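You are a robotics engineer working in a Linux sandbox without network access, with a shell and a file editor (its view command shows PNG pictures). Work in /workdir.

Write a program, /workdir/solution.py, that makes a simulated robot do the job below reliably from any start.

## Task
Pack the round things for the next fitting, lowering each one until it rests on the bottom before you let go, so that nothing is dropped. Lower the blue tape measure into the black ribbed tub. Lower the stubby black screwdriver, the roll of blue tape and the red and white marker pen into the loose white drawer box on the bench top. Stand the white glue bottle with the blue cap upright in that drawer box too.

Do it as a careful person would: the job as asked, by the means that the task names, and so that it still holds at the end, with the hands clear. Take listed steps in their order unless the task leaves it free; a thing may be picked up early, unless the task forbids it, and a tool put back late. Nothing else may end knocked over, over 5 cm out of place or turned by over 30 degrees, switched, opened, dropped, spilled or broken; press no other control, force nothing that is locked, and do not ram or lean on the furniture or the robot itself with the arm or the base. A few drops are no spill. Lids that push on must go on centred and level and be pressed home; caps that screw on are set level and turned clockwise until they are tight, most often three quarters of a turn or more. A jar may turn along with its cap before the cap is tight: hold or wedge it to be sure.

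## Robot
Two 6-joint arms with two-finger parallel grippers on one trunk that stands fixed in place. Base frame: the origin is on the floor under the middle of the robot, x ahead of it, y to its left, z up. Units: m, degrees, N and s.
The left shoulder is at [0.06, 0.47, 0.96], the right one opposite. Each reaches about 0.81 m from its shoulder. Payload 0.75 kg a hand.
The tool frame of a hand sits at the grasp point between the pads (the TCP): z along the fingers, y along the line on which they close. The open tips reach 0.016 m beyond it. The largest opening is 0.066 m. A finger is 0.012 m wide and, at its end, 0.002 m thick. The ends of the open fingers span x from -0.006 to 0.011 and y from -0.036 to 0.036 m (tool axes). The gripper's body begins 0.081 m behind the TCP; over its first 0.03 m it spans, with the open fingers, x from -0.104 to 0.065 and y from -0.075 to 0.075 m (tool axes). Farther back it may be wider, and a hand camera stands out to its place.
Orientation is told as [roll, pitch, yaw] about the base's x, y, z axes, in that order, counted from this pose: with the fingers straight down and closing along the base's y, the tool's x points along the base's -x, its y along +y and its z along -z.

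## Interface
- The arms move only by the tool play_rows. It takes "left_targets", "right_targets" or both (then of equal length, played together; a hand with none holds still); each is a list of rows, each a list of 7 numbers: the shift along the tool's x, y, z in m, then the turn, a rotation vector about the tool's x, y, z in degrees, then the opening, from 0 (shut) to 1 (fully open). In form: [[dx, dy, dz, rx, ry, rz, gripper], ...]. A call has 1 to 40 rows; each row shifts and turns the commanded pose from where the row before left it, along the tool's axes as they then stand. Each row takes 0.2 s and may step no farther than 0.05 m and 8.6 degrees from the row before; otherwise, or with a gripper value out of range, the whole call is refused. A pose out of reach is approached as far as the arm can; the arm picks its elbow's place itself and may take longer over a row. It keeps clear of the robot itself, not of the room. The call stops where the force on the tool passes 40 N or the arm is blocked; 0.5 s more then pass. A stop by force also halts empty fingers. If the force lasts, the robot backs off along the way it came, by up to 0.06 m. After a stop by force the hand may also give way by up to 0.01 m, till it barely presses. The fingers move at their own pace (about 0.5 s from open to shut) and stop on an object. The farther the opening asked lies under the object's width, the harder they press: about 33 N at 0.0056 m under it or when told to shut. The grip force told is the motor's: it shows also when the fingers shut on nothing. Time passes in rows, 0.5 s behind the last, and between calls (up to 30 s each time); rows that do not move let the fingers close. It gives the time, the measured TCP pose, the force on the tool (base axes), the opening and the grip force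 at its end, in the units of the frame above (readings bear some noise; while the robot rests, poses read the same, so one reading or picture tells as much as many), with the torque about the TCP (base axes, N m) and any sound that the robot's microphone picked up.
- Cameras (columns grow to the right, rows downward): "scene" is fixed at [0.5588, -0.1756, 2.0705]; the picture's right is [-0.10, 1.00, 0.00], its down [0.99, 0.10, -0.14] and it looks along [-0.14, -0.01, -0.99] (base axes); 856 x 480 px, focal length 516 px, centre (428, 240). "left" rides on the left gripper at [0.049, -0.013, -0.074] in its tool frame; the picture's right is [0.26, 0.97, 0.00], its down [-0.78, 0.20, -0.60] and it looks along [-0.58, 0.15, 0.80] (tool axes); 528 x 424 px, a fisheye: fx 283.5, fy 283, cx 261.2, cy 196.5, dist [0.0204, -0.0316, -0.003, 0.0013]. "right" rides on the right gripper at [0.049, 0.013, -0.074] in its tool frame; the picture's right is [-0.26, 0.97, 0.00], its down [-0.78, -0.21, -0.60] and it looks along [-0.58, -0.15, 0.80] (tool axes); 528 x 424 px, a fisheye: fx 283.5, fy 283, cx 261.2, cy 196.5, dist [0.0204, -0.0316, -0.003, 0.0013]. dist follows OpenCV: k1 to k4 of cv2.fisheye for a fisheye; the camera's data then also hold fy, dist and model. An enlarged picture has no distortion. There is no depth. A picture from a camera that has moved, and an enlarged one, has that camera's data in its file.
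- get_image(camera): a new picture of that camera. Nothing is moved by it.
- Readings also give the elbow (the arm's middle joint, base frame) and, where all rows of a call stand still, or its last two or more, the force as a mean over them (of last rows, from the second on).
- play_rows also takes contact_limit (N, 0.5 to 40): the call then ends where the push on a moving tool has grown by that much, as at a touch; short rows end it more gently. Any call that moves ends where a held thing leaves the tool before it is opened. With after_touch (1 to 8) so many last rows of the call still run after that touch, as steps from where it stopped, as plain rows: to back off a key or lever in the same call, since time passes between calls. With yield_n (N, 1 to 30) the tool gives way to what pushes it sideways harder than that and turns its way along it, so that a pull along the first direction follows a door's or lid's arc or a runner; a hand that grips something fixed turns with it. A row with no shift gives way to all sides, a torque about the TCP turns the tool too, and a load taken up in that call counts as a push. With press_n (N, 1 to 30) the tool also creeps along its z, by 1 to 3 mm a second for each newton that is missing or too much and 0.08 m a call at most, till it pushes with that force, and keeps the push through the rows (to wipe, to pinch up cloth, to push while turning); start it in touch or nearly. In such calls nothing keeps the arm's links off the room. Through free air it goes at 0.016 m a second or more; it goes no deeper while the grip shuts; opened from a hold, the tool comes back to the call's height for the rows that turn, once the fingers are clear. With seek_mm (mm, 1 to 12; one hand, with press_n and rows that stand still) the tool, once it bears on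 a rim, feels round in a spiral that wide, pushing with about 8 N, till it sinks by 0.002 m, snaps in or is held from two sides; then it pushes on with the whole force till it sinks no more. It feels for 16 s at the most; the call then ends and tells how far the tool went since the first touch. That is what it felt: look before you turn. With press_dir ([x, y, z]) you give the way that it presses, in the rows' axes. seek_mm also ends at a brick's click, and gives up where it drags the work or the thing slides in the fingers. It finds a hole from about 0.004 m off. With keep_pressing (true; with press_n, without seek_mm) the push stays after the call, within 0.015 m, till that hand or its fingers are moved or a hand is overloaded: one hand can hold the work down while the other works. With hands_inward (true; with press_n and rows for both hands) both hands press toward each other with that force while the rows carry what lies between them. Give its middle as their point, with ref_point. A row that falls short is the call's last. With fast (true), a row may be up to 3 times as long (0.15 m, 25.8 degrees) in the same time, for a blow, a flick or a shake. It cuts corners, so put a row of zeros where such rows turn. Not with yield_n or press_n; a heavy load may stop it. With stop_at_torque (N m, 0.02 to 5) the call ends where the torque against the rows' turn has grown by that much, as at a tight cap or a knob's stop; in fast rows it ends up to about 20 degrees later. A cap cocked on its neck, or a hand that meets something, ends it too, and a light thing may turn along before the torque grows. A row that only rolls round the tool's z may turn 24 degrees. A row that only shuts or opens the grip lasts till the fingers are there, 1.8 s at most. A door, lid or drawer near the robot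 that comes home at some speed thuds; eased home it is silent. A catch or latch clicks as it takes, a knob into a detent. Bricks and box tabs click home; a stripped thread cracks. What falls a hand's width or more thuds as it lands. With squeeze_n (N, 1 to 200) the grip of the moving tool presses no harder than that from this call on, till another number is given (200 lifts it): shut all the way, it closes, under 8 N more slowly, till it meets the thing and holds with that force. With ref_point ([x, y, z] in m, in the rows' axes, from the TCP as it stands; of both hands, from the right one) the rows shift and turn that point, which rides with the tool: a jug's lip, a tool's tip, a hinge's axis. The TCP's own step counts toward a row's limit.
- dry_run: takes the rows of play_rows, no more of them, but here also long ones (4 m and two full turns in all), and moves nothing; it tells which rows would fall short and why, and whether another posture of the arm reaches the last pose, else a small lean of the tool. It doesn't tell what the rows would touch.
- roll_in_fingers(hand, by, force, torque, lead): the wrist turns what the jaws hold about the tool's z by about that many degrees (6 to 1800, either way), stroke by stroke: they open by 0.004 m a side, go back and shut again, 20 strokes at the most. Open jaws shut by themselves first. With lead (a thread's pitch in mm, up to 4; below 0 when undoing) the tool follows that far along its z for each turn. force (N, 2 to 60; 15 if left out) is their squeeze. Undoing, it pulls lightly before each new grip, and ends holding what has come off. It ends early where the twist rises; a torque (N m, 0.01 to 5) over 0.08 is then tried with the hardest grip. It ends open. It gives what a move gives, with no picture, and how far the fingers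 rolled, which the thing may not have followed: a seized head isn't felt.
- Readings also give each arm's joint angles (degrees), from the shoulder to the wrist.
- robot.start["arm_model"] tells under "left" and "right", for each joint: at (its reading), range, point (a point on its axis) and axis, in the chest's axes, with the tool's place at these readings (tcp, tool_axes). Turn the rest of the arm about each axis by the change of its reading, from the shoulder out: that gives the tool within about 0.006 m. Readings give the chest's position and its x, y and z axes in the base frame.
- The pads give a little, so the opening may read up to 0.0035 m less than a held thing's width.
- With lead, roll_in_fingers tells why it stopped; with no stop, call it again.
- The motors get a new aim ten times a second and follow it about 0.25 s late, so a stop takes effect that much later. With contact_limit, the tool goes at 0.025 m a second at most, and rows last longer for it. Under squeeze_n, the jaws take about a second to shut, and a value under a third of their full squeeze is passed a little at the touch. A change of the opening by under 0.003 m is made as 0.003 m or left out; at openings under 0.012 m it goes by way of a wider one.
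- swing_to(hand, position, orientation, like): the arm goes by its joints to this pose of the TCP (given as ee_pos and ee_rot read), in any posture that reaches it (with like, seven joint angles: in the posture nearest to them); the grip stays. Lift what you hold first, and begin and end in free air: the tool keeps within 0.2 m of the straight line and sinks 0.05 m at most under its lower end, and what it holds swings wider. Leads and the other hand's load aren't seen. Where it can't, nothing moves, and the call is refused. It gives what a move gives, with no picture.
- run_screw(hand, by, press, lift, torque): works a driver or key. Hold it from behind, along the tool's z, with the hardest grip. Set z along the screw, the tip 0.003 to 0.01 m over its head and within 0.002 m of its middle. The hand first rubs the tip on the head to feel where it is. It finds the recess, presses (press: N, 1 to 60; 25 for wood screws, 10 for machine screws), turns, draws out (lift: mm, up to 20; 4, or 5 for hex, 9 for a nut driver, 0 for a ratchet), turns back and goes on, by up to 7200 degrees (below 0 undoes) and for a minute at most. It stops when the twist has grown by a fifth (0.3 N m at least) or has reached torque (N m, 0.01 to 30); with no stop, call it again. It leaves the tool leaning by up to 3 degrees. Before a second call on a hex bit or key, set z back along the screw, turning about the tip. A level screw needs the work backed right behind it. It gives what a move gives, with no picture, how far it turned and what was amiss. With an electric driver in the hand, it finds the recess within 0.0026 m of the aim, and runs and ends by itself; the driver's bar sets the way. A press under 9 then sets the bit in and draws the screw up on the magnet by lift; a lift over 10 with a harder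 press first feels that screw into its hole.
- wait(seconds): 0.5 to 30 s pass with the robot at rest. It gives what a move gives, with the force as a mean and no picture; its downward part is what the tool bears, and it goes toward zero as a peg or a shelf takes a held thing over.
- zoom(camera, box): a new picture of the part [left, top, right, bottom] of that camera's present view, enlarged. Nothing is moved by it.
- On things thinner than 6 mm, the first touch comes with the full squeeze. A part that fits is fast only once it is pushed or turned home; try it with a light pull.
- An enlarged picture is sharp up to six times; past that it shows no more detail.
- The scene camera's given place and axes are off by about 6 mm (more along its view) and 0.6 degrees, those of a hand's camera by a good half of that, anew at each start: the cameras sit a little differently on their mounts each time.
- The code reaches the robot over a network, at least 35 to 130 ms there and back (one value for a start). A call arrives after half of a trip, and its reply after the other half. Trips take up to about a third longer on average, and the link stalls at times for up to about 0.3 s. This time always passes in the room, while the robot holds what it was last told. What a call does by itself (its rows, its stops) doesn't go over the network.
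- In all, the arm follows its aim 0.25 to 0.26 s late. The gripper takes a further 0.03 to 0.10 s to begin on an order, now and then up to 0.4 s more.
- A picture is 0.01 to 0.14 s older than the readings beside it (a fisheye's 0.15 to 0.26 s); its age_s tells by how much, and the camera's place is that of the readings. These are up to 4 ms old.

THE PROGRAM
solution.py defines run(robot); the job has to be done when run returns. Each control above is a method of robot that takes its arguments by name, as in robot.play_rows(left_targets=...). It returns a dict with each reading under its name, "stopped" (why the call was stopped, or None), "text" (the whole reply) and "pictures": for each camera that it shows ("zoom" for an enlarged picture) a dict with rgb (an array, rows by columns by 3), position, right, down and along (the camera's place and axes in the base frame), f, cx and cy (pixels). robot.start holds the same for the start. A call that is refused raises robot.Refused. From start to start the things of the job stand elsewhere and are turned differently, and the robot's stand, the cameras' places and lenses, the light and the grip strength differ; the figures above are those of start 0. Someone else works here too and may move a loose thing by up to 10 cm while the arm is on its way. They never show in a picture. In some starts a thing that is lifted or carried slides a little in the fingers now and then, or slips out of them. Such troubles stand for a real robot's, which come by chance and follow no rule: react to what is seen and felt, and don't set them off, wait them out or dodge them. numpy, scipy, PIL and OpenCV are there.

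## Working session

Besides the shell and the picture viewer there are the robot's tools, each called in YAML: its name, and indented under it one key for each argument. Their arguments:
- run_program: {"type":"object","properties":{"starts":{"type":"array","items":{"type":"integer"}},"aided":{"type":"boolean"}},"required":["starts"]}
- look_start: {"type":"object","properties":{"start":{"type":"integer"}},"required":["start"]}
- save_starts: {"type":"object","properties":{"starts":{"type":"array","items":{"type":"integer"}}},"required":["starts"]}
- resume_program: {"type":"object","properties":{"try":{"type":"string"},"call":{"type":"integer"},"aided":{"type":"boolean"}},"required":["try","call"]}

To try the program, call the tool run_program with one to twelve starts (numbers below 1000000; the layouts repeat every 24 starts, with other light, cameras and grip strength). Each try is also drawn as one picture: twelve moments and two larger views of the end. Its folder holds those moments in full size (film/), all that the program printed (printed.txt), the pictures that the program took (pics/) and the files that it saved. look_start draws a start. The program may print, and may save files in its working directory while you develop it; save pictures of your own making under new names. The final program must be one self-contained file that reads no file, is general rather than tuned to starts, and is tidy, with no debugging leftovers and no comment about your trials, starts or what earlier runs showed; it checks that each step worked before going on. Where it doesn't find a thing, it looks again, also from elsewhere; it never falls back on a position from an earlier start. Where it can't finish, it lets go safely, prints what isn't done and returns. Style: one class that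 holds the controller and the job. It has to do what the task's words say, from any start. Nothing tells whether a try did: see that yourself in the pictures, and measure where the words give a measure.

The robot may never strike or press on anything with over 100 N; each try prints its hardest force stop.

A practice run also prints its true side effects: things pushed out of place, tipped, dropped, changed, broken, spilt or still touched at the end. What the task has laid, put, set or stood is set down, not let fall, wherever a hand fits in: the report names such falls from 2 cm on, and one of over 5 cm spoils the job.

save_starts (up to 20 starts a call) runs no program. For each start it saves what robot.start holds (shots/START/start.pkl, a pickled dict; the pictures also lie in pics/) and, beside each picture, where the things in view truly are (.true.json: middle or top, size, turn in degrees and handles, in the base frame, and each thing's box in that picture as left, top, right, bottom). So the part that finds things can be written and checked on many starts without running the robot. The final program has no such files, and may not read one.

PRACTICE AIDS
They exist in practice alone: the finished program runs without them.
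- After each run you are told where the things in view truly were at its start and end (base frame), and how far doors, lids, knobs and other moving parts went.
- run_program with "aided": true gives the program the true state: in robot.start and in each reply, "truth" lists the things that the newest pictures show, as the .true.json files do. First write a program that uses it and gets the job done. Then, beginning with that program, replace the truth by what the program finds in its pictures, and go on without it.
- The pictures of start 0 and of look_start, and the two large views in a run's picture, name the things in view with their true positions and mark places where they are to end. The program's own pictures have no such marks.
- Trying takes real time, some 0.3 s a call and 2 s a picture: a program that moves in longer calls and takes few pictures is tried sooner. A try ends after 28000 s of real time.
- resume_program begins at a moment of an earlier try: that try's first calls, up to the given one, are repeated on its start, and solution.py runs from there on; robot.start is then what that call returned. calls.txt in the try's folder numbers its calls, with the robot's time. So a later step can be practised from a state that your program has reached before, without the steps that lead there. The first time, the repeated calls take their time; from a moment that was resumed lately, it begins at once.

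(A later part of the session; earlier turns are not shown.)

```bash
cd /workdir; python3 -c "
import json,collections
S=collections.defaultdict(set)
for i in range(40):
    for t in json.load(open(f'/workdir/shots/{i}/pics/000_scene.true.json'))['things']:
        if 'size' not in t: print(i,t); continue
        S[t['name']].add((tuple(t['size']),t['tilt']))
for k,v in S.items(): print(k,v)
"
python3 -c "
import pickle,numpy as np
for i in range(40):
    d=pickle.load(open(f'shots/{i}/start.pkl','rb'))
    print(i,d['left_ee_pos'],d['left_ee_rot'],d['right_ee_pos'],d['right_ee_rot'],d['pictures']['left']['f'],d['pictures']['left']['cx'],d['pictures']['left']['rgb'].shape,d['pictures']['scene']['rgb'].shape)
" | head -26
```

```text
3 {'name': 'third runner screw', 'centre': [0.645, -0.645, 0.847], 'moves': 'slides', 'axis': [0.0, 0.0, -1.0], 'now': 0.0, 'shut_open': [0.0, 0.012]}
18 {'name': 'third runner screw', 'centre': [0.645, -0.595, 0.847], 'moves': 'slides', 'axis': [0.0, 0.0, -1.0], 'now': 0.0, 'shut_open': [0.0, 0.012]}
27 {'name': 'third runner screw', 'centre': [0.645, -0.645, 0.847], 'moves': 'slides', 'axis': [0.0, 0.0, -1.0], 'now': 0.0, 'shut_open': [0.0, 0.012]}
tape measure {((0.072, 0.032, 0.067), 1)}
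ribbed tub {((0.134, 0.131, 0.071), 0)}
stubby screwdriver {((0.095, 0.036, 0.033), 0)}
drawer box {((0.523, 0.345, 0.1), 0)}
masking tape {((0.112, 0.112, 0.025), 0)}
marker pen {((0.135, 0.02, 0.018), 0)}
glue bottle {((0.056, 0.056, 0.164), 0)}
glue bottle cap {((0.019, 0.019, 0.028), 0)}
side panel {((0.4, 0.14, 0.03), 0)}
0 [0.2779, 0.0837, 1.1166] [0.5, 0.3, 0.0] [0.2531, -0.657, 1.1386] [1.0, 1.1, 0.0] 283.5 261.2 (424, 528, 3) (480, 856, 3)
1 [0.2596, 0.1302, 1.1165] [0.5, 0.3, -0.1] [0.2647, -0.1186, 1.1167] [-0.6, 0.3, 0.0] 283.5 261.2 (424, 528, 3) (480, 856, 3)
2 [0.2633, 0.1218, 1.1163] [0.6, 0.4, 0.0] [0.2732, -0.0959, 1.116] [-0.6, 0.4, 0.1] 283.5 261.2 (424, 528, 3) (480, 856, 3)
3 [0.2655, 0.1183, 1.1162] [0.6, 0.3, -0.1] [0.3308, -0.7152, 1.1018] [1.3, 1.7, 0.0] 283.5 261.2 (424, 528, 3) (480, 856, 3)
4 [0.2817, 0.2156, 1.1406] [0.5, 0.4, -0.1] [0.2871, -0.0434, 1.1149] [-0.7, 0.3, 0.0] 283.5 261.2 (424, 528, 3) (480, 856, 3)
5 [0.2671, 0.1135, 1.1166] [0.5, 0.2, 0.0] [0.3247, -0.7228, 1.1039] [1.4, 1.5, 0.0] 283.5 261.2 (424, 528, 3) (480, 856, 3)
6 [0.3313, 0.2553, 1.1166] [0.3, 0.5, -0.1] [0.2822, -0.0695, 1.1153] [-0.6, 0.4, 0.2] 283.5 261.2 (424, 528, 3) (480, 856, 3)
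7 [0.2577, 0.1327, 1.1164] [0.5, 0.5, 0.0] [0.2705, -0.1053, 1.1165] [-0.6, 0.3, 0.0] 283.5 261.2 (424, 528, 3) (480, 856, 3)
8 [0.3135, 0.1659, 1.1166] [0.4, 0.4, -0.1] [0.2619, -0.124, 1.1165] [-0.5, 0.2, 0.1] 283.5 261.2 (424, 528, 3) (480, 856, 3)
9 [0.3145, 0.1636, 1.1158] [0.5, 0.5, 0.0] [0.2733, -0.0971, 1.1159] [-0.6, 0.3, 0.1] 283.5 261.2 (424, 528, 3) (480, 856, 3)
10 [0.3092, 0.1749, 1.1164] [0.6, 0.4, 0.0] [0.2814, -0.071, 1.1152] [-0.6, 0.4, 0.0] 283.5 261.2 (424, 528, 3) (480, 856, 3)
11 [0.2613, 0.1264, 1.1161] [0.6, 0.3, -0.1] [0.2622, -0.1239, 1.1161] [-0.5, 0.3, 0.0] 283.5 261.2 (424, 528, 3) (480, 856, 3)
12 [0.2978, 0.1924, 1.1172] [0.3, 0.3, 0.0] [0.2784, -0.0819, 1.1154] [-0.6, 0.4, 0.1] 283.5 261.2 (424, 528, 3) (480, 856, 3)
13 [0.2619, 0.1257, 1.1166] [0.5, 0.3, -0.1] [0.2564, -0.1352, 1.1532] [-0.5, 0.1, 0.0] 283.5 261.2 (424, 528, 3) (480, 856, 3)
14 [0.308, 0.1761, 1.1169] [0.3, 0.3, 0.0] [0.2756, -0.0902, 1.1161] [-0.6, 0.3, 0.0] 283.5 261.2 (424, 528, 3) (480, 856, 3)
15 [0.2726, 0.0994, 1.116] [0.6, 0.3, -0.1] [0.2607, -0.1273, 1.1465] [-0.5, 0.1, 0.0] 283.5 261.2 (424, 528, 3) (480, 856, 3)
16 [0.2658, 0.1176, 1.1163] [0.4, 0.4, 0.0] [0.3082, -0.1752, 1.1168] [-0.5, 0.4, 0.0] 283.5 261.2 (424, 528, 3) (480, 856, 3)
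17 [0.2749, 0.0916, 1.1159] [0.6, 0.4, -0.1] [0.2577, -0.1334, 1.117] [-0.5, 0.3, 0.0] 283.5 261.2 (424, 528, 3) (480, 856, 3)
18 [0.3005, 0.1879, 1.1169] [0.5, 0.4, -0.1] [0.35, -0.693, 1.1022] [1.3, 1.7, 0.0] 283.5 261.2 (424, 528, 3) (480, 856, 3)
19 [0.3114, 0.1694, 1.1165] [0.5, 0.4, -0.1] [0.2645, -0.119, 1.1157] [-0.6, 0.3, 0.0] 283.5 261.2 (424, 528, 3) (480, 856, 3)
20 [0.2666, 0.1159, 1.1164] [0.6, 0.3, 0.0] [0.28, -0.0764, 1.1156] [-0.7, 0.4, 0.0] 283.5 261.2 (424, 528, 3) (480, 856, 3)
21 [0.3035, 0.1834, 1.1172] [0.3, 0.2, -0.1] [0.2768, -0.0872, 1.1152] [-0.7, 0.3, -0.1] 283.5 261.2 (424, 528, 3) (480, 856, 3)
22 [0.2943, 0.1977, 1.1167] [0.5, 0.4, -0.1] [0.281, -0.0746, 1.1154] [-0.6, 0.3, 0.1] 283.5 261.2 (424, 528, 3) (480, 856, 3)
23 [0.2793, 0.0776, 1.1161] [0.6, 0.3, 0.0] [0.2723, -0.0987, 1.1159] [-0.6, 0.5, 0.1] 283.5 261.2 (424, 528, 3) (480, 856, 3)
24 [0.2781, 0.0829, 1.1164] [0.6, 0.3, 0.0] [0.3227, -0.7243, 1.1044] [1.4, 1.4, 0.0] 283.5 261.2 (424, 528, 3) (480, 856, 3)
25 [0.2741, 0.0955, 1.1366] [0.5, 0.3, 0.0] [0.2724, -0.1006, 1.1382] [-0.5, 0.3, 0.1] 283.5 261.2 (424, 528, 3) (480, 856, 3)
```

```bash
cd /workdir; python3 -c "
from PIL import Image, ImageDraw
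W=Image.new('RGB',(528*3,424*3))
for k,(i,c) in enumerate([(1,'left'),(1,'right'),(4,'left'),(4,'right'),(8,'left'),(8,'right'),(10,'left'),(10,'right'),(21,'left')]):
    im=Image.open(f'shots/{i}/pics/000_{c}.png'); ImageDraw.Draw(im).text((5,5),str(i)+c,fill='yellow')
    W.paste(im,((k%3)*528,(k//3)*424))
W.save('viz/h.png')
"
```

```text
(no output)
```

View /workdir/viz/h.png

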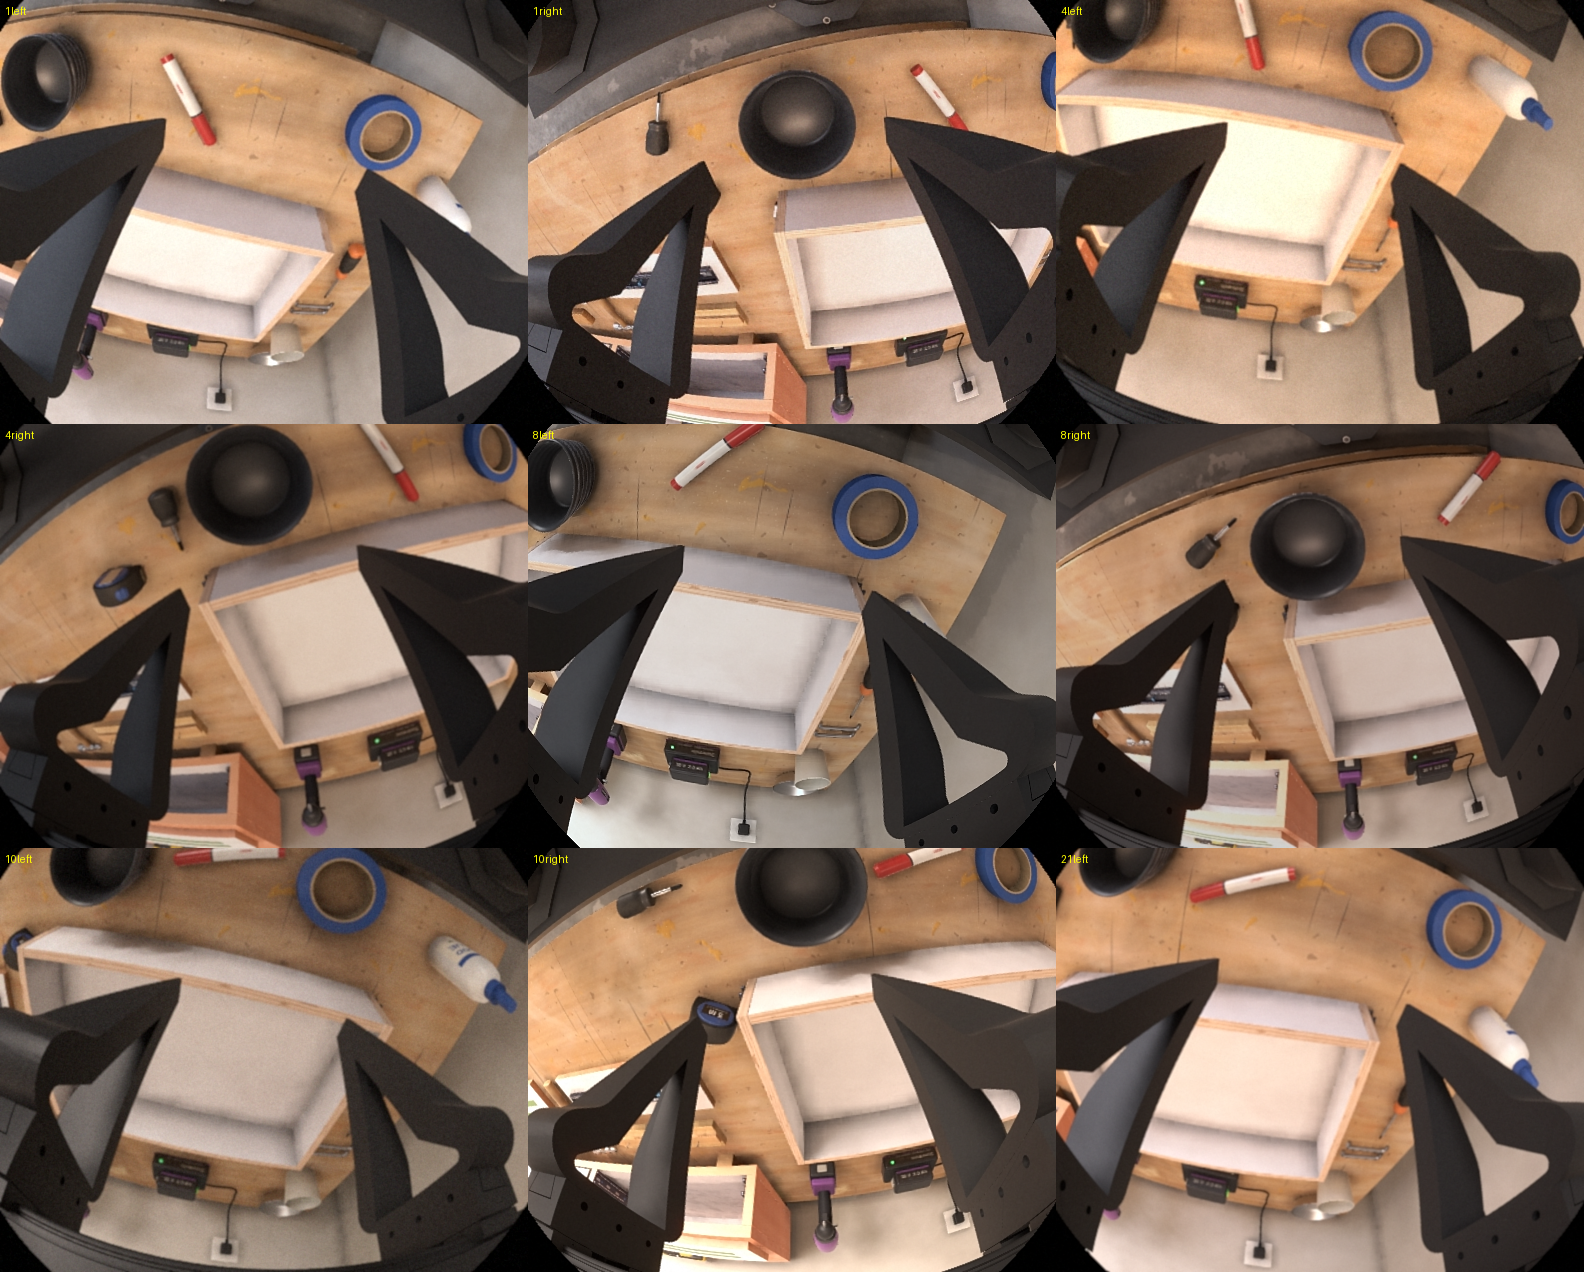

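```bash
cd /workdir; cat > solution.py <<'EOF'
import numpy as np, pickle, os, sys, time
from scipy.spatial.transform import Rotation as Rot
R0=np.diag([-1.,1,-1])
def pose(r,h):
    return np.array(r[h+'_ee_pos']), Rot.from_euler('xyz',r[h+'_ee_rot'],degrees=True).as_matrix()@R0
def ori(roll,pitch,yaw): return Rot.from_euler('xyz',[roll,pitch,yaw],degrees=True).as_matrix()@R0
def rows(p0,Ra,p1,Rb,g,step=0.03,ang=7):
    rv=Rot.from_matrix(Ra.T@Rb).as_rotvec()
    n=int(max(1,np.ceil(np.linalg.norm(p1-p0)/step),np.ceil(np.degrees(np.linalg.norm(rv))/ang)))
    out=[];R=Ra
    for i in range(n):
        out.append([*(R.T@(p1-p0)/n),*np.degrees(rv/n),g]); R=R@Rot.from_rotvec(rv/n).as_matrix()
    return [[float(v) for v in r] for r in out]
def run(robot):
    print(os.getcwd(), os.listdir('.'), os.cpu_count(), sys.version)
    log=[('start',robot.start)]
    r=robot.start
    def show(tag,r,h):
        print(tag,r['clock'],r[h+'_ee_pos'],r[h+'_ee_rot'],r[h+'_wrist_force'],r[h+'_joint angles'],r['stopped'],list(r['pictures']))
    for i in range(3):
        t=time.time()
        r=robot.play_rows(left_targets=[[0,0,0,0,0,0,1]]*2); show('still',r,'left'); print(time.time()-t)
    print(r['text']); print(r.keys())
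    t=time.time()
    r=robot.get_image(camera='scene'); print(r['text'],r.keys(),time.time()-t)
    for t_ in robot.start['truth']:
        if 'box' in t_: print(t_)
    sc=robot.start['pictures']['scene']
    for t_ in robot.start['truth']:
        d=np.array(t_['centre'])-sc['position']; z=d@sc['along']
        u=sc['cx']+sc['f']*(d@sc['right'])/z; v=sc['cy']+sc['f']*(d@sc['down'])/z
        if t_['name'] in('drawer box','glue bottle cap'): continue
        z=robot.zoom(camera='scene',box=[int(u-50),int(v-50),int(u+50),int(v+50)])
        log.append(('zoom '+t_['name'],z)); print(z['text'],{k:(v if k!='rgb' else v.shape) for k,v in z['pictures']['zoom'].items()})
    r=robot.play_rows(left_targets=[[0,0,0,0,0,0,1]])
    cmd={h:pose(r,h) for h in('left','right')}
    def go(h,p,R,g=1,tag=''):
        nonlocal r
        rw=rows(*cmd[h],np.array(p),R,g)+[[0,0,0,0,0,0,g]]*2
        r=robot.play_rows(**{h+'_targets':rw}); cmd[h]=(np.array(p),R)
        show(f'{h} go {p}',r,h)
        im=robot.get_image(camera=h)
        log.append((h+' '+tag,r,im))
    go('left',[0.36,0.34,1.08],ori(0,0,0))
    go('left',[0.36,0.30,1.00],ori(0,0,0))
    go('left',[0.36,0.28,0.92],ori(0,0,0))
    go('left',[0.36,0.28,1.06],ori(0,0,0))
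    go('left',[0.43,0.38,1.06],ori(0,-30,0))
    go('left',[0.42,0.38,1.0],ori(0,-55,0))
    z=robot.zoom(camera='left',box=[164,60,364,260]); log.append(('zoomhand',z))
    print({k:(v if k!='rgb' else v.shape) for k,v in z['pictures']['zoom'].items()})
    go('left',[0.36,0.28,1.06],ori(0,0,0))
    go('left',[0.35,0.03,1.0],ori(0,0,-23))
    go('left',[0.35,0.03,0.94],ori(0,0,-23))
    go('left',[0.35,0.1,1.05],ori(0,0,-90))
    go('left',[0.55,0.15,1.0],ori(0,-20,-30))
    go('left',[0.58,0.15,0.9],ori(0,-20,-30))
    go('left',[0.55,0.15,1.0],ori(0,-20,-30))
    go('left',[0.25,0.45,1.1],ori(0,0,0))
    go('right',[0.42,-0.42,1.05],ori(0,0,0))
    go('right',[0.44,-0.42,0.92],ori(0,0,0))
    go('right',[0.44,-0.42,0.92],ori(0,0,84))
    go('right',[0.52,-0.32,1.0],ori(0,-20,0))
    go('right',[0.53,-0.30,0.93],ori(0,-20,0))
    go('right',[0.52,-0.32,1.0],ori(0,-20,0))
    go('right',[0.38,-0.17,1.0],ori(0,0,0))
    for g in (0.8,0.6,0.4,0.2,0):
        go('right',[0.38,-0.17,1.0],ori(0,0,0),g)
    log.append(('scene',robot.get_image(camera='scene')))
    pickle.dump(log,open('log.pkl','wb'))
EOF
```

```text
(no output)
```

run_program:
  starts: [0]
  aided: true

```text
start 0: the program ran to its end; ended at 62 s after 65 calls; force stops 0; side effects: none; picture: runs/003_start0/film.png
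truly, at the start (base frame, m): tape measure middle [0.579, -0.294, 0.853], turned 94.0 degrees; ribbed tub middle [0.382, -0.168, 0.855], turned -4.0 degrees; stubby screwdriver middle [0.455, -0.418, 0.836], turned 84.0 degrees; drawer box middle [0.65, 0.05, 0.87], turned -90.0 degrees; masking tape middle [0.359, 0.338, 0.832], turned -177.0 degrees; marker pen middle [0.352, 0.017, 0.829], turned -23.0 degrees; glue bottle middle [0.523, 0.384, 0.902], turned -99.0 degrees; glue bottle cap middle [0.523, 0.384, 0.976], turned -99.0 degrees
truly, at the end (base frame, m): tape measure middle [0.579, -0.294, 0.853], turned 94.0 degrees; ribbed tub middle [0.382, -0.168, 0.855], turned -4.0 degrees; stubby screwdriver middle [0.455, -0.418, 0.836], turned 84.0 degrees; drawer box middle [0.65, 0.05, 0.87], turned -90.0 degrees; masking tape middle [0.359, 0.338, 0.832], turned -177.0 degrees; marker pen middle [0.352, 0.017, 0.829], turned -23.0 degrees; glue bottle middle [0.523, 0.384, 0.902], turned -99.0 degrees; glue bottle cap middle [0.523, 0.384, 0.976], turned -99.0 degrees
truly, parts that move: left release lever of the drawer box slides from 0 (shut) to 4 (open) mm: -0 at the start, -0 to -0 on the way, -0 at the end; right release lever of the drawer box slides from 0 (shut) to 4 (open) mm: -0 at the start, -0 to -0 on the way, -0 at the end; first runner screw slides from 0 (shut) to 12 (open) mm: 0 at the start, 0 to 0 on the way, 0 at the end; second runner screw slides from 0 (shut) to 12 (open) mm: 0 at the start, 0 to 0 on the way, 0 at the end; first nail slides from 0 (shut) to 14 (open) mm: 0 at the start, 0 to 0 on the way, 0 at the end; third runner screw slides from 0 (shut) to 12 (open) mm: 0 at the start, 0 to 0 on the way, 0 at the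 end
57.5, 0.1, 85.5, 33.7] None []
left go [0.35, 0.1, 1.05] 26.5 [0.3503, 0.0977, 1.0339] [-1.3, 1.4, -89.9] [0.4, -1.0, -8.0] [52.0, 24.8, 0.0, 60.2, 0.1, 96.9, -37.9] None []
left go [0.55, 0.15, 1.0] 29.4 [0.5455, 0.1496, 1.002] [-0.5, -19.8, -30.1] [-19.0, 12.6, -4.8] [33.7, 33.3, 0.0, 54.6, -0.8, 72.4, 3.6] None []
left go [0.58, 0.15, 0.9] 31.2 [0.5791, 0.1475, 0.9051] [-0.4, -20.4, -29.8] [1.4, -1.0, 5.0] [31.9, 42.2, 0.0, 57.3, -0.4, 60.1, 2.1] None []
left go [0.55, 0.15, 1.0] 33.0 [0.551, 0.1508, 0.9765] [-0.4, -17.6, -29.9] [1.7, -1.2, -8.4] [33.3, 36.2, 0.0, 53.8, -0.7, 72.4, 3.4] None []
left go [0.25, 0.45, 1.1] 37.0 [0.2521, 0.4522, 1.098] [-1.1, 0.3, -0.1] [11.1, 1.0, 5.4] [4.1, -30.8, 0.0, 111.3, 1.1, 99.7, 4.2] None []
right go [0.42, -0.42, 1.05] 40.3 [0.4174, -0.4208, 1.0469] [-0.4, 0.8, -0.1] [-14.9, -3.0, -8.2] [8.0, 0.9, 0.0, 91.5, -0.3, 88.5, 8.1] None []
right go [0.44, -0.42, 0.92] 42.3 [0.4408, -0.4182, 0.9224] [-0.3, 0.0, -0.1] [3.9, 1.1, 7.0] [7.9, 10.0, 0.0, 104.2, -0.3, 65.9, 8.1] None []
right go [0.44, -0.42, 0.92] 45.7 [0.4406, -0.4211, 0.9204] [-0.1, 0.5, 83.8] [3.0, 1.5, 3.7] [7.6, 10.1, 0.0, 104.5, -0.6, 65.4, -76.0] None []
right go [0.52, -0.32, 1.0] 49.3 [0.5176, -0.3224, 0.9981] [-0.8, -19.8, 0.4] [-16.7, -7.5, -5.8] [21.0, 12.5, 0.0, 87.9, -8.6, 61.7, 23.6] None []
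right go [0.53, -0.3, 0.93] 51.0 [0.5316, -0.3032, 0.9328] [-0.6, -20.3, 0.3] [5.4, 1.1, 7.0] [22.7, 19.2, 0.0, 91.0, -10.5, 51.7, 27.7] None []
right go [0.52, -0.32, 1.0] 52.6 [0.5193, -0.3215, 0.9798] [-1.6, -18.0, 0.8] [-2.9, -0.6, -9.5] [21.1, 14.6, 0.0, 88.0, -8.8, 61.2, 23.7] None []
right go [0.38, -0.17, 1.0] 55.0 [0.3803, -0.1733, 0.9962] [-1.2, -0.2, -0.1] [-12.8, -12.5, -6.8] [43.3, 16.2, 0.0, 80.6, -1.0, 83.9, 43.5] None []
right go [0.38, -0.17, 1.0] 56.4 [0.3799, -0.1732, 0.9962] [-1.3, -0.1, -0.1] [-13.2, -13.0, -5.6] [43.3, 16.3, 0.0, 80.5, -1.0, 84.1, 43.5] None []
right go [0.38, -0.17, 1.0] 57.9 [0.3804, -0.1726, 0.9961] [-1.4, 0.0, -0.1] [-12.5, -12.5, -6.9] [43.3, 16.5, 0.0, 80.1, -1.0, 84.4, 43.5] None []
right go [0.38, -0.17, 1.0] 59.3 [0.3799, -0.1717, 0.9963] [-1.2, 0.1, -0.1] [-6.5, -8.1, -2.1] [43.3, 16.6, 0.0, 80.1, -0.8, 84.4, 43.5] None []
right go [0.38, -0.17, 1.0] 60.7 [0.3801, -0.1717, 0.9963] [-1.3, 0.0, -0.1] [-3.5, -3.2, 0.4] [43.4, 16.6, 0.0, 80.0, -0.9, 84.3, 43.5] None []
right go [0.38, -0.17, 1.0] 62.1 [0.38, -0.1717, 0.9965] [-1.3, 0.1, -0.1] [-11.3, -11.3, -6.1] [43.4, 16.6, 0.0, 80.0, -0.9, 84.4, 43.5] None []
```

```bash
cd /workdir; ls runs/003_start0 runs/003_start0/pics | head -70; head -c 7000 runs/003_start0/printed.txt; head -20 runs/003_start0/calls.txt | cut -c1-200
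```

```text
runs/003_start0:
calls.txt
film
film.png
log.pkl
pics
printed.txt
solution.py

runs/003_start0/pics:
000_left.json
000_left.png
000_right.json
000_right.png
000_scene.json
000_scene.png
004_scene.json
004_scene.png
005_zoom.json
005_zoom.png
006_zoom.json
006_zoom.png
007_zoom.json
007_zoom.png
008_zoom.json
008_zoom.png
009_zoom.json
009_zoom.png
010_zoom.json
010_zoom.png
013_left.json
013_left.png
016_left.json
016_left.png
018_left.json
018_left.png
020_left.json
020_left.png
023_left.json
023_left.png
025_left.json
025_left.png
026_zoom.json
026_zoom.png
028_left.json
028_left.png
031_left.json
031_left.png
033_left.json
033_left.png
035_left.json
035_left.png
038_left.json
038_left.png
040_left.json
040_left.png
042_left.json
042_left.png
045_left.json
045_left.png
047_right.json
047_right.png
050_right.json
050_right.png
052_right.json
052_right.png
055_right.json
055_right.png
057_right.json
057_right.png
/workdir/runs/003_start0 ['.link', 'solution.py', 'printed.txt', 'pics'] 2 3.13.15 (main, Aug  5 2026, 12:25:43) [GCC 15.3.0]
still 1.1 [0.2778, 0.0837, 1.1167] [0.5, 0.3, 0.0] [-1.3, 2.7, -3.5] [60.6, 20.6, 0.0, 50.6, 0.0, 109.4, 60.5] None []
0.6089954376220703
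still 2.0 [0.2778, 0.0837, 1.1167] [0.5, 0.3, 0.0] [-0.5, 2.5, -2.8] [60.6, 20.6, 0.0, 50.6, 0.0, 109.4, 60.5] None []
0.7264106273651123
still 3.0 [0.2778, 0.0837, 1.1167] [0.5, 0.3, 0.0] [-2.0, 2.6, -2.3] [60.6, 20.6, 0.0, 50.6, 0.0, 109.4, 60.5] None []
0.5154070854187012
clock: 3.0
left_ee_pos: [0.2778, 0.0837, 1.1167]
left_ee_rot: [0.5, 0.3, 0.0]
left_wrist_force: [-2.0, 2.6, -2.3]
left_mean force: [-1.47, 2.76, -2.95]
left_wrist_torque: [-0.24, -0.08, -0.04]
left_width: 0.0659
left_grip_force: 0.1
left_joint angles: [60.6, 20.6, 0.0, 50.6, 0.0, 109.4, 60.5]
left_elbow: [0.1387, 0.329, 1.2201]
right_ee_pos: [0.2533, -0.6569, 1.1387]
right_ee_rot: [1.0, 1.1, 0.0]
right_wrist_force: [-0.6, -0.2, -1.9]
right_mean force: [-0.84, 0.33, -1.42]
right_wrist_torque: [-0.13, -0.1, 0.02]
right_width: 0.0659
right_grip_force: 0.1
right_joint angles: [-44.0, -14.4, 0.0, 90.3, 0.0, 105.6, -44.1]
right_elbow: [0.048, -0.4581, 1.265]
left joints allow a turn about the tool's z of: [230.0, -110.0]
chest position: [0.0001, 0.0, 0.96]
chest axes: [[1.0, 0.0, 0.0], [0.0, 1.0, 0.0], [0.0, 0.0, 1.0]]
dict_keys(['stopped', 'text', 'clock', 'left_ee_pos', 'left_ee_rot', 'left_wrist_force', 'left_mean force', 'left_wrist_torque', 'left_width', 'left_grip_force', 'left_joint angles', 'left_elbow', 'right_ee_pos', 'right_ee_rot', 'right_wrist_force', 'right_mean force', 'right_wrist_torque', 'right_width', 'right_grip_force', 'right_joint angles', 'right_elbow', "left joints allow a turn about the tool's z of", 'chest position', 'chest axes', 'truth', 'pictures'])
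taken dict_keys(['stopped', 'text', 'taken', 'truth', 'pictures']) 1.0670275688171387
4.80 times; it has an f, cx and cy of its own {'position': array([ 0.5588, -0.1756,  2.0705]), 'right': array([-0.098 ,  0.9952,  0.    ]), 'down': array([ 0.9859,  0.0971, -0.136 ]), 'along': array([-0.1354, -0.0133, -0.9907]), 'f': 2478.4, 'cx': 677.6, 'cy': -115.2, 'age_s': 0.022, 'rgb': (480, 856, 3)}
4.80 times; it has an f, cx and cy of its own {'position': array([ 0.5588, -0.1756,  2.0705]), 'right': array([-0.098 ,  0.9952,  0.    ]), 'down': array([ 0.9859,  0.0971, -0.136 ]), 'along': array([-0.1354, -0.0133, -0.9907]), 'f': 2478.4, 'cx': 380.0, 'cy': 259.2, 'age_s': 0.025, 'rgb': (480, 856, 3)}
4.80 times; it has an f, cx and cy of its own {'position': array([ 0.5588, -0.1756,  2.0705]), 'right': array([-0.098 ,  0.9952,  0.    ]), 'down': array([ 0.9859,  0.0971, -0.136 ]), 'along': array([-0.1354, -0.0133, -0.9907]), 'f': 2478.4, 'cx': 893.6, 'cy': 158.4, 'age_s': 0.029, 'rgb': (480, 856, 3)}
4.80 times; it has an f, cx and cy of its own {'position': array([ 0.5588, -0.1756,  2.0705]), 'right': array([-0.098 ,  0.9952,  0.    ]), 'down': array([ 0.9859,  0.0971, -0.136 ]), 'along': array([-0.1354, -0.0133, -0.9907]), 'f': 2478.4, 'cx': -623.2, 'cy': 201.6, 'age_s': 0.022, 'rgb': (480, 856, 3)}
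4.80 times; it has an f, cx and cy of its own {'position': array([ 0.5588, -0.1756,  2.0705]), 'right': array([-0.098 ,  0.9952,  0.    ]), 'down': array([ 0.9859,  0.0971, -0.136 ]), 'along': array([-0.1354, -0.0133, -0.9907]), 'f': 2478.4, 'cx': 10.4, 'cy': 273.6, 'age_s': 0.025, 'rgb': (480, 856, 3)}
4.80 times; it has an f, cx and cy of its own {'position': array([ 0.5588, -0.1756,  2.0705]), 'right': array([-0.098 ,  0.9952,  0.    ]), 'down': array([ 0.9859,  0.0971, -0.136 ]), 'along': array([-0.1354, -0.0133, -0.9907]), 'f': 2478.4, 'cx': -772.0, 'cy': -139.2, 'age_s': 0.038, 'rgb': (480, 856, 3)}
left go [0.36, 0.34, 1.08] 7.2 [0.3621, 0.3395, 1.0732] [-0.1, 1.3, 0.2] [14.1, -6.6, 5.9] [23.0, -4.9, 0.0, 93.2, 0.6, 93.0, 23.2] None []
left go [0.36, 0.3, 1.0] 8.8 [0.36, 0.301, 1.0039] [-0.9, -0.3, 0.1] [-0.1, 1.1, 5.9] [29.1, -2.3, 0.0, 103.5, 0.6, 78.1, 29.0] None []
left go [0.36, 0.28, 0.92] 10.5 [0.3617, 0.2808, 0.9257] [-0.8, -0.3, 0.2] [0.2, 1.5, 6.0] [31.8, 4.5, 0.0, 110.9, 0.6, 63.9, 31.6] None []
left go [0.36, 0.28, 1.06] 12.5 [0.3597, 0.2799, 1.0507] [0.3, 1.6, 0.2] [1.9, -0.8, -8.9] [32.0, 0.2, 0.0, 91.7, 0.6, 89.7, 32.2] None []
left go [0.43, 0.38, 1.06] 14.5 [0.4297, 0.3796, 1.0521] [-0.5, -28.7, 0.0] [13.8, -5.4, 5.2] [17.9, -13.0, 0.0, 110.4, -9.8, 55.4, 21.4] None []
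left go [0.42, 0.38, 1.0] 16.4 [0.4211, 0.3806, 0.996] [-0.8, -54.4, 0.9] [11.8, -5.6, 0.7] [24.2, -19.0, 0.0, 139.1, -68.4, 21.0, 82.2] None []
{'position': array([0.3327, 0.3668, 0.9994]), 'right': array([-0.1529,  0.9643, -0.216 ]), 'down': array([-0.0342,  0.2132,  0.9764]), 'along': array([9.877e-01, 1.566e-01, 4.000e-04]), 'f': 659.6, 'cx': 255.5, 'cy': 366.1, 'age_s': 0.167, 'rgb': (528, 528, 3)}
left go [0.36, 0.28, 1.06] 19.1 [0.3586, 0.2819, 1.0615] [-0.6, -0.2, 0.1] [-11.1, 8.4, -7.3] [32.0, -1.6, 0.0, 91.6, 0.4, 89.5, 32.0] None []
left go [0.35, 0.03, 1.0] 21.9 [0.3513, 0.0325, 1.0048] [-0.4, -0.4, -22.6] [-14.8, 21.9, -8.5] [56.3, 36.5, 0.0, 46.1, 0.1, 96.9, 33.7] None []
left go [0.35, 0.03, 0.94] 23.5 [0.3503, 0.0294, 0.9439] [-0.3, -0.3, -22.8] [3.9, -5.0, 5.2] [56.6, 36.6, 0.0, 57.5, 0.1, 85.5, 33.7] None []
left go [0.35, 0.1, 1.05] 26.5 [0.3503, 0.0977, 1.0339] [-1.3, 1.4, -89.9] [0.4, -1.0, -8.0] [52.0, 24.8, 0.0, 60.2, 0.1, 96.9, -37.9] None []
left go [0.55, 0.15, 1.0] 29.4 [0.5455, 0.1496, 1.002] [-0.5, -19.8, -30.1] [-19.0, 12.6, -4.8] [33.7, 33.3, 0.0, 54.6, -0.8, 72.4, 3.6] None []
left go [0.58, 0.15, 0.9] 31.2 [0.5791, 0.1475, 0.9051] [-0.4, -20.4, -29.8] [1.4, -1.0, 5.0] [31.9, 42.2, 0.0, 57.3, -0.4, 60.1, 2.1] None []
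left go [0.55, 0.15, 1.0] 33.0 [0.551, 0.1508, 0.9765] [-0.4, -17.6, -29.9] [1.7, -1.2, -8.4] [33.3, 36.2, 0.0, 53.8, -0.7, 72.4, 3.4] None []
left go [0.25, 0.45, 1.1] 37.0 [0.2521, 0.4522, 1.098] [-1.1, 0.3, -0.1] [11.1, 1.0, 5.4] [4.1, -30.8, 0.0, 111.3, 1.1, 99.7, 4.2] None []
right go [0.42, -0.42, 1.05] 40.3 [0.4174, -0.4208, 1.0469] [-0.4, 0.8, -0.1] [-14.9, -3.0, -8.2] [8.0, 0.9, 0.0, 91.5, -0.3, 88.5, 8.1] None []
right go [0.44, -0.42, 0.92] 42.3 [0.4408, -0.4182, 0.9224] [-0.3, 0.0, -0.1] [3.9, 1.1, 7.0] [7.9, 10.0, 0.0, 104.2, -0.3, 65.9, 8.1] None []
right go [0.44, -0.42, 0.92] 45.7 [0.4406, -0.4211, 0.9204] [-0.1, 0.5, 83.8] [3.0, 1.5, 3.7] [7.6, 10.1, 0.0, 104.5, -0.6, 65.4, -76.0] None []
right go [0.52, -0.32, 1.0] 49.3 [0.5176, -0.3224, 0.9981] [-0.8, -19.8, 0.4] [-16.7, -7.5, -5.8] [21.0, 12.5, 0.0, 87.9, -8.6, 61.7, 23.6] None []
right go [0.53, -0.3, 0.93] 51.0 [0.5316, -0.3032, 0.9328] [-0.6, -20.3, 0.3] [5.4, 1.1, 7.0] [22.7, 19.2, 0.0, 91.0, -10.5, 51.7, 27.7] None []
right go [0.52, -0.32, 1.0] 52.6 [0.5193, -0.3215, 0.9798] [-1.6, -18.0, 0.8] [-2.9, -0.6, -9.5] [21.1, 14.6, 0.0, 88.0, -8.8, 61.2, 23.7] None []
right go [0.38, -0.17, 1.0] 55.0 [0.3803, -0.1733, 0.9962] [-1.2, -0.2, -0.1] [-12.8, -12.5, -6.8] [43.3, 16.2, 0.0, 1 1.1 s play_rows
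2 2.0 s play_rows
3 3.0 s play_rows
4 3.0 s get_image
5 3.1 s zoom
6 3.2 s zoom
7 3.3 s zoom
8 3.3 s zoom
9 3.4 s zoom
10 3.5 s zoom
11 4.2 s play_rows
12 7.2 s play_rows
13 7.3 s get_image
14 8.8 s play_rows
15 8.9 s get_image
16 10.5 s play_rows
17 10.5 s get_image
18 12.5 s play_rows
19 12.5 s get_image
20 14.5 s play_rows
```

```bash
cd /workdir; python3 -c "
from PIL import Image, ImageDraw
import glob
W=Image.new('RGB',(480*3,480*2))
for k in range(6):
    im=Image.open(f'runs/003_start0/pics/{k+5:03d}_zoom.png').crop((188,0,668,480))
    W.paste(im,((k%3)*480,(k//3)*480))
W.save('viz/z.png')
W=Image.new('RGB',(528*3,424*3))
for k,n in enumerate(['016_left','018_left','023_left','025_left','026_zoom','033_left','040_left','047_right','055_right']):
    im=Image.open(f'runs/003_start0/pics/{n}.png').crop((0,0,528,424))
    W.paste(im,((k%3)*528,(k//3)*424))
W.save('viz/h.png')
"
```

```text
(no output)
```

View /workdir/viz/z.png

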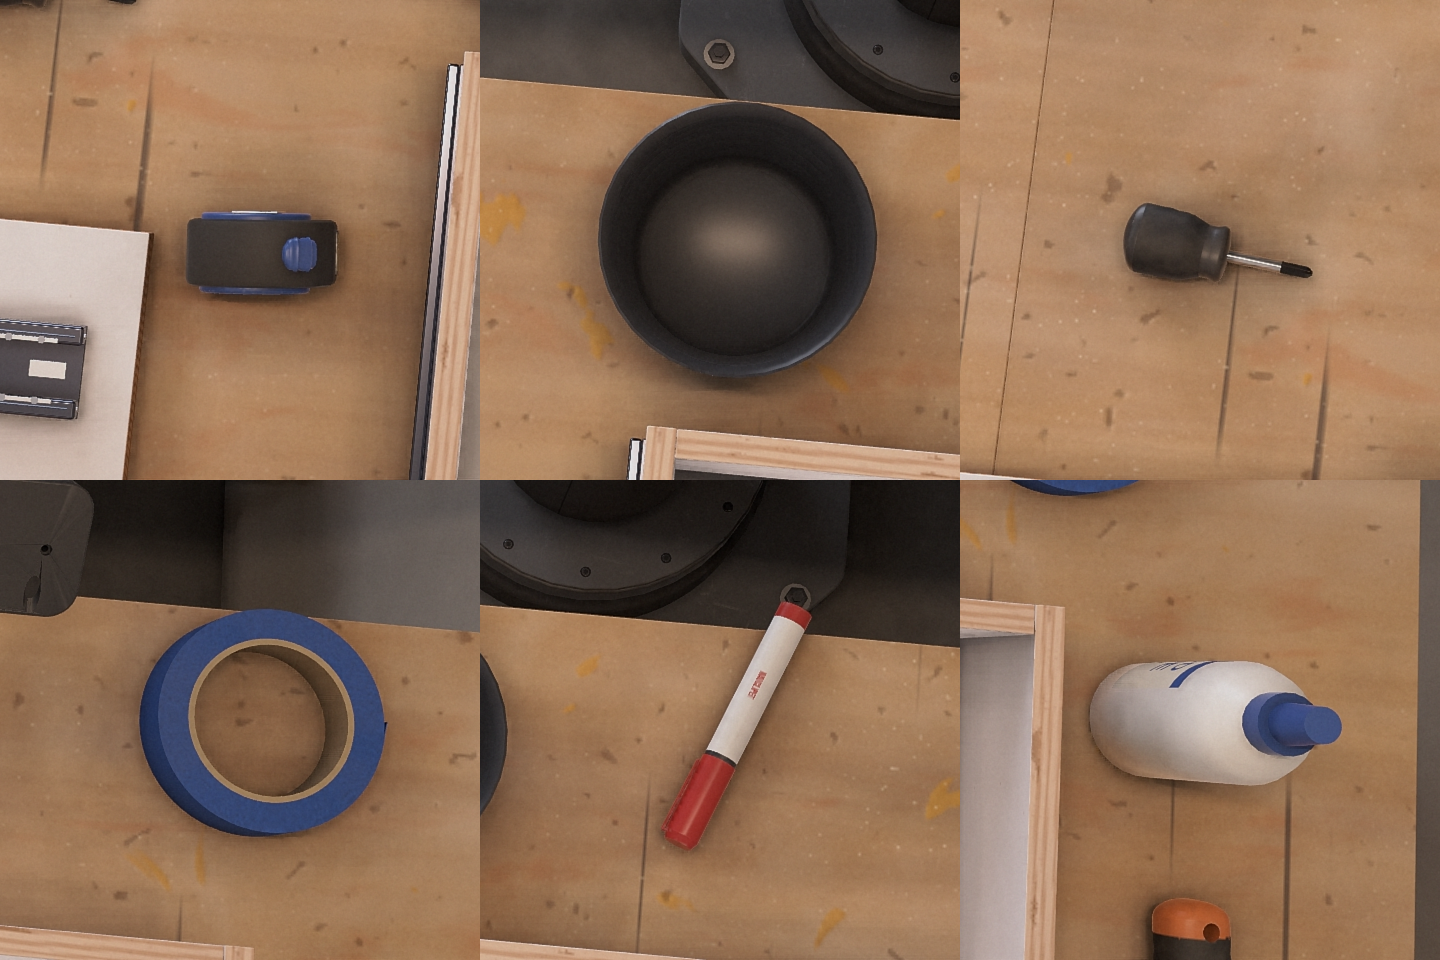

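View /workdir/viz/h.png

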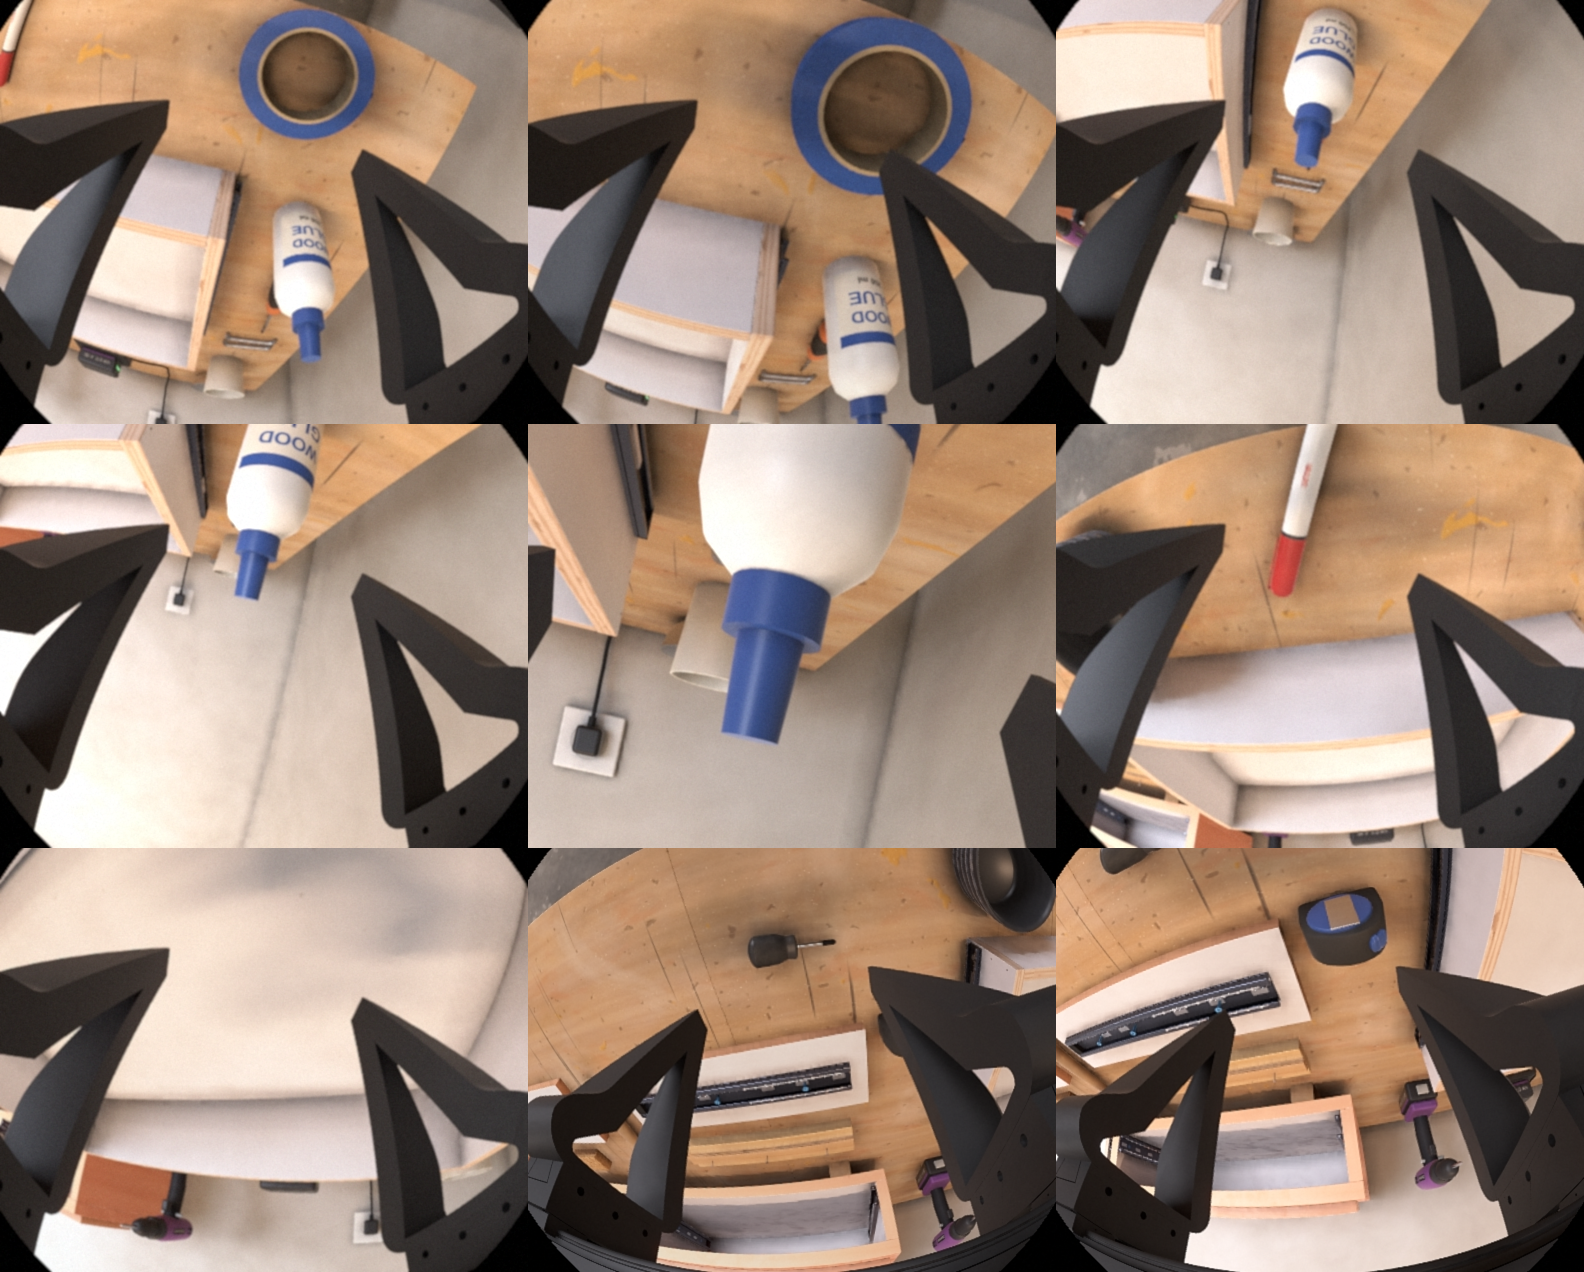

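```bash
cd /workdir; mkdir -p dev; cat > dev/common.py <<'EOF'
import numpy as np, pickle, os, sys, time, cv2
from scipy.spatial.transform import Rotation as Rot
R0=np.diag([-1.,1,-1])
SH={'left':np.array([0.06,0.47,0.96]),'right':np.array([0.06,-0.47,0.96])}
def pose(r,h):
    return np.array(r[h+'_ee_pos']), Rot.from_euler('xyz',r[h+'_ee_rot'],degrees=True).as_matrix()@R0
def ori(roll,pitch,yaw): return Rot.from_euler('xyz',[roll,pitch,yaw],degrees=True).as_matrix()@R0
def project(pic,P):
    d=np.asarray(P,float)-pic['position']
    x,y,z=d@pic['right'],d@pic['down'],d@pic['along']
    if pic.get('model')=='fisheye':
        r=np.hypot(x,y)+1e-12; th=np.arctan2(r,z); k=pic['dist']; t2=th*th
        s=th*(1+t2*(k[0]+t2*(k[1]+t2*(k[2]+t2*k[3]))))/r
        return np.stack([pic['cx']+pic['f']*x*s,pic['cy']+pic['fy']*y*s],-1)
    return np.stack([pic['cx']+pic['f']*x/z,pic['cy']+pic['f']*y/z],-1)
class Mover:
    def __init__(s,robot):
        s.robot=robot; s.r=robot.start; s.cmd={h:pose(s.r,h) for h in SH}
    def go(s,h,p,R,g=1,still=2,**kw):
        p0,Ra=s.cmd[h]; p=np.array(p,float)
        a,b=p0-SH[h],p-SH[h]
        c0=np.array([np.hypot(*a[:2]),np.arctan2(a[1],a[0]),a[2]]); c1=np.array([np.hypot(*b[:2]),np.arctan2(b[1],b[0]),b[2]])
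        e0=Rot.from_matrix(Ra@R0).as_euler('xyz');e1=Rot.from_matrix(R@R0).as_euler('xyz')
        L=np.linalg.norm((c1-c0)*[1,max(c0[0],c1[0]),1])
        n=int(max(1,np.ceil(L/0.035),np.ceil(np.degrees(np.abs(e1-e0).sum())/8)))
        out=[];pp,Rp=p0,Ra
        for i in range(1,n+1):
            c=c0+(c1-c0)*i/n; q=SH[h]+[c[0]*np.cos(c[1]),c[0]*np.sin(c[1]),c[2]]
            Rq=Rot.from_euler('xyz',e0+(e1-e0)*i/n).as_matrix()@R0
            out.append([float(v) for v in [*(Rp.T@(q-pp)),*np.degrees(Rot.from_matrix(Rp.T@Rq).as_rotvec()),g]]); pp,Rp=q,Rq
        out+=[[0,0,0,0,0,0,g]]*still
        for i in range(0,len(out),40):
            s.r=s.robot.play_rows(**{h+'_targets':out[i:i+40]},**kw)
            if s.r['stopped']: print('STOP',s.r['stopped'])
        s.cmd[h]=(p,R); return s.r
EOF
cat > solution.py <<'EOF'
import sys; sys.path.insert(0,'/workdir/dev')
from common import *
def run(robot):
    m=Mover(robot); log=[('start',robot.start)]
    m.go('left',[0.17,0.23,1.12],ori(0,0,-100))
    m.go('right',[0.17,-0.23,1.12],ori(0,0,100))
    r=robot.get_image(camera='scene'); log.append(('scene',r)); sc=r['pictures']['scene']
    for x in (0.36,0.62):
      for y in (-0.38,0.0,0.38):
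        P=np.array([[x+a,y+b,0.82] for a in(-0.16,0.16) for b in (-0.21,0.21)]); uv=project(sc,P)
        lo=np.clip(uv.min(0),0,[856,480]);hi=np.clip(uv.max(0),0,[856,480])
        log.append(('tile',robot.zoom(camera='scene',box=[int(v) for v in(*lo,*hi)])))
    rng=np.random.default_rng(int(abs(sc['position'][0])*1e4))
    T={t['name']:t for t in r['truth']}
    for h,sg in(('right',-1),('left',1)):
        for k in range(14):
            while 1:
                p=np.array([rng.uniform(0.28,0.58),sg*rng.uniform(0.0,0.42),rng.uniform(0.99,1.05)])
                lean=rng.choice([0,0,15,30]); d=p-SH[h]; az=np.degrees(np.arctan2(d[1],d[0]))
                yaw=az+rng.uniform(-80,80)*(1 if lean==0 else 0.5)
                R=ori(0,-lean,yaw); w=p-0.2*R[:,2]-SH[h]
                if np.linalg.norm(w)<0.585 and np.hypot(*w[:2])>0.27: break
            if h=='left': 
                g=np.array(T['glue bottle']['centre'])
                m.go(h,[*m.cmd[h][0][:2],1.05],m.cmd[h][1],still=0)
                m.go(h,[*p[:2],1.05],R,still=0)
                if np.linalg.norm(p[:2]-g[:2])<0.15: p[2]=1.05
            rr=m.go(h,p,R)
            log.append((h,rr,robot.get_image(camera=h)))
        m.go(h,[*m.cmd[h][0][:2],1.05],m.cmd[h][1],still=0)
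        m.go(h,[0.17,sg*0.23,1.12],ori(0,0,-100*sg))
    if abs(sc['position'][0]-0.5588)<1e-3:
        h='right'
        m.go(h,[0.5,-0.25,1.2],ori(0,-40,25))
        for R,g in ((ori(0,-89,25),1),(ori(0,-89,25),0.5)):
            rr=m.go(h,[0.6,-0.2,1.4],R,g); uv=project(sc,np.array([0.52,-0.235,1.4]))
            log.append(('grip',rr,robot.zoom(camera='scene',box=[int(v) for v in(uv[0]-110,uv[1]-110,uv[0]+110,uv[1]+110)])))
        for k in range(2):
            rr=robot.play_rows(right_targets=[[0,0,0,0,0,7.5*(1 if k==0 else -1),1]]*(12 if k==0 else 24)+[[0,0,0,0,0,0,1]]*2)
            log.append(('grip',rr,robot.zoom(camera='scene',box=[int(v) for v in(uv[0]-110,uv[1]-110,uv[0]+110,uv[1]+110)])))
    pickle.dump(log,open('log.pkl','wb'))
EOF
```

```text
(no output)
```

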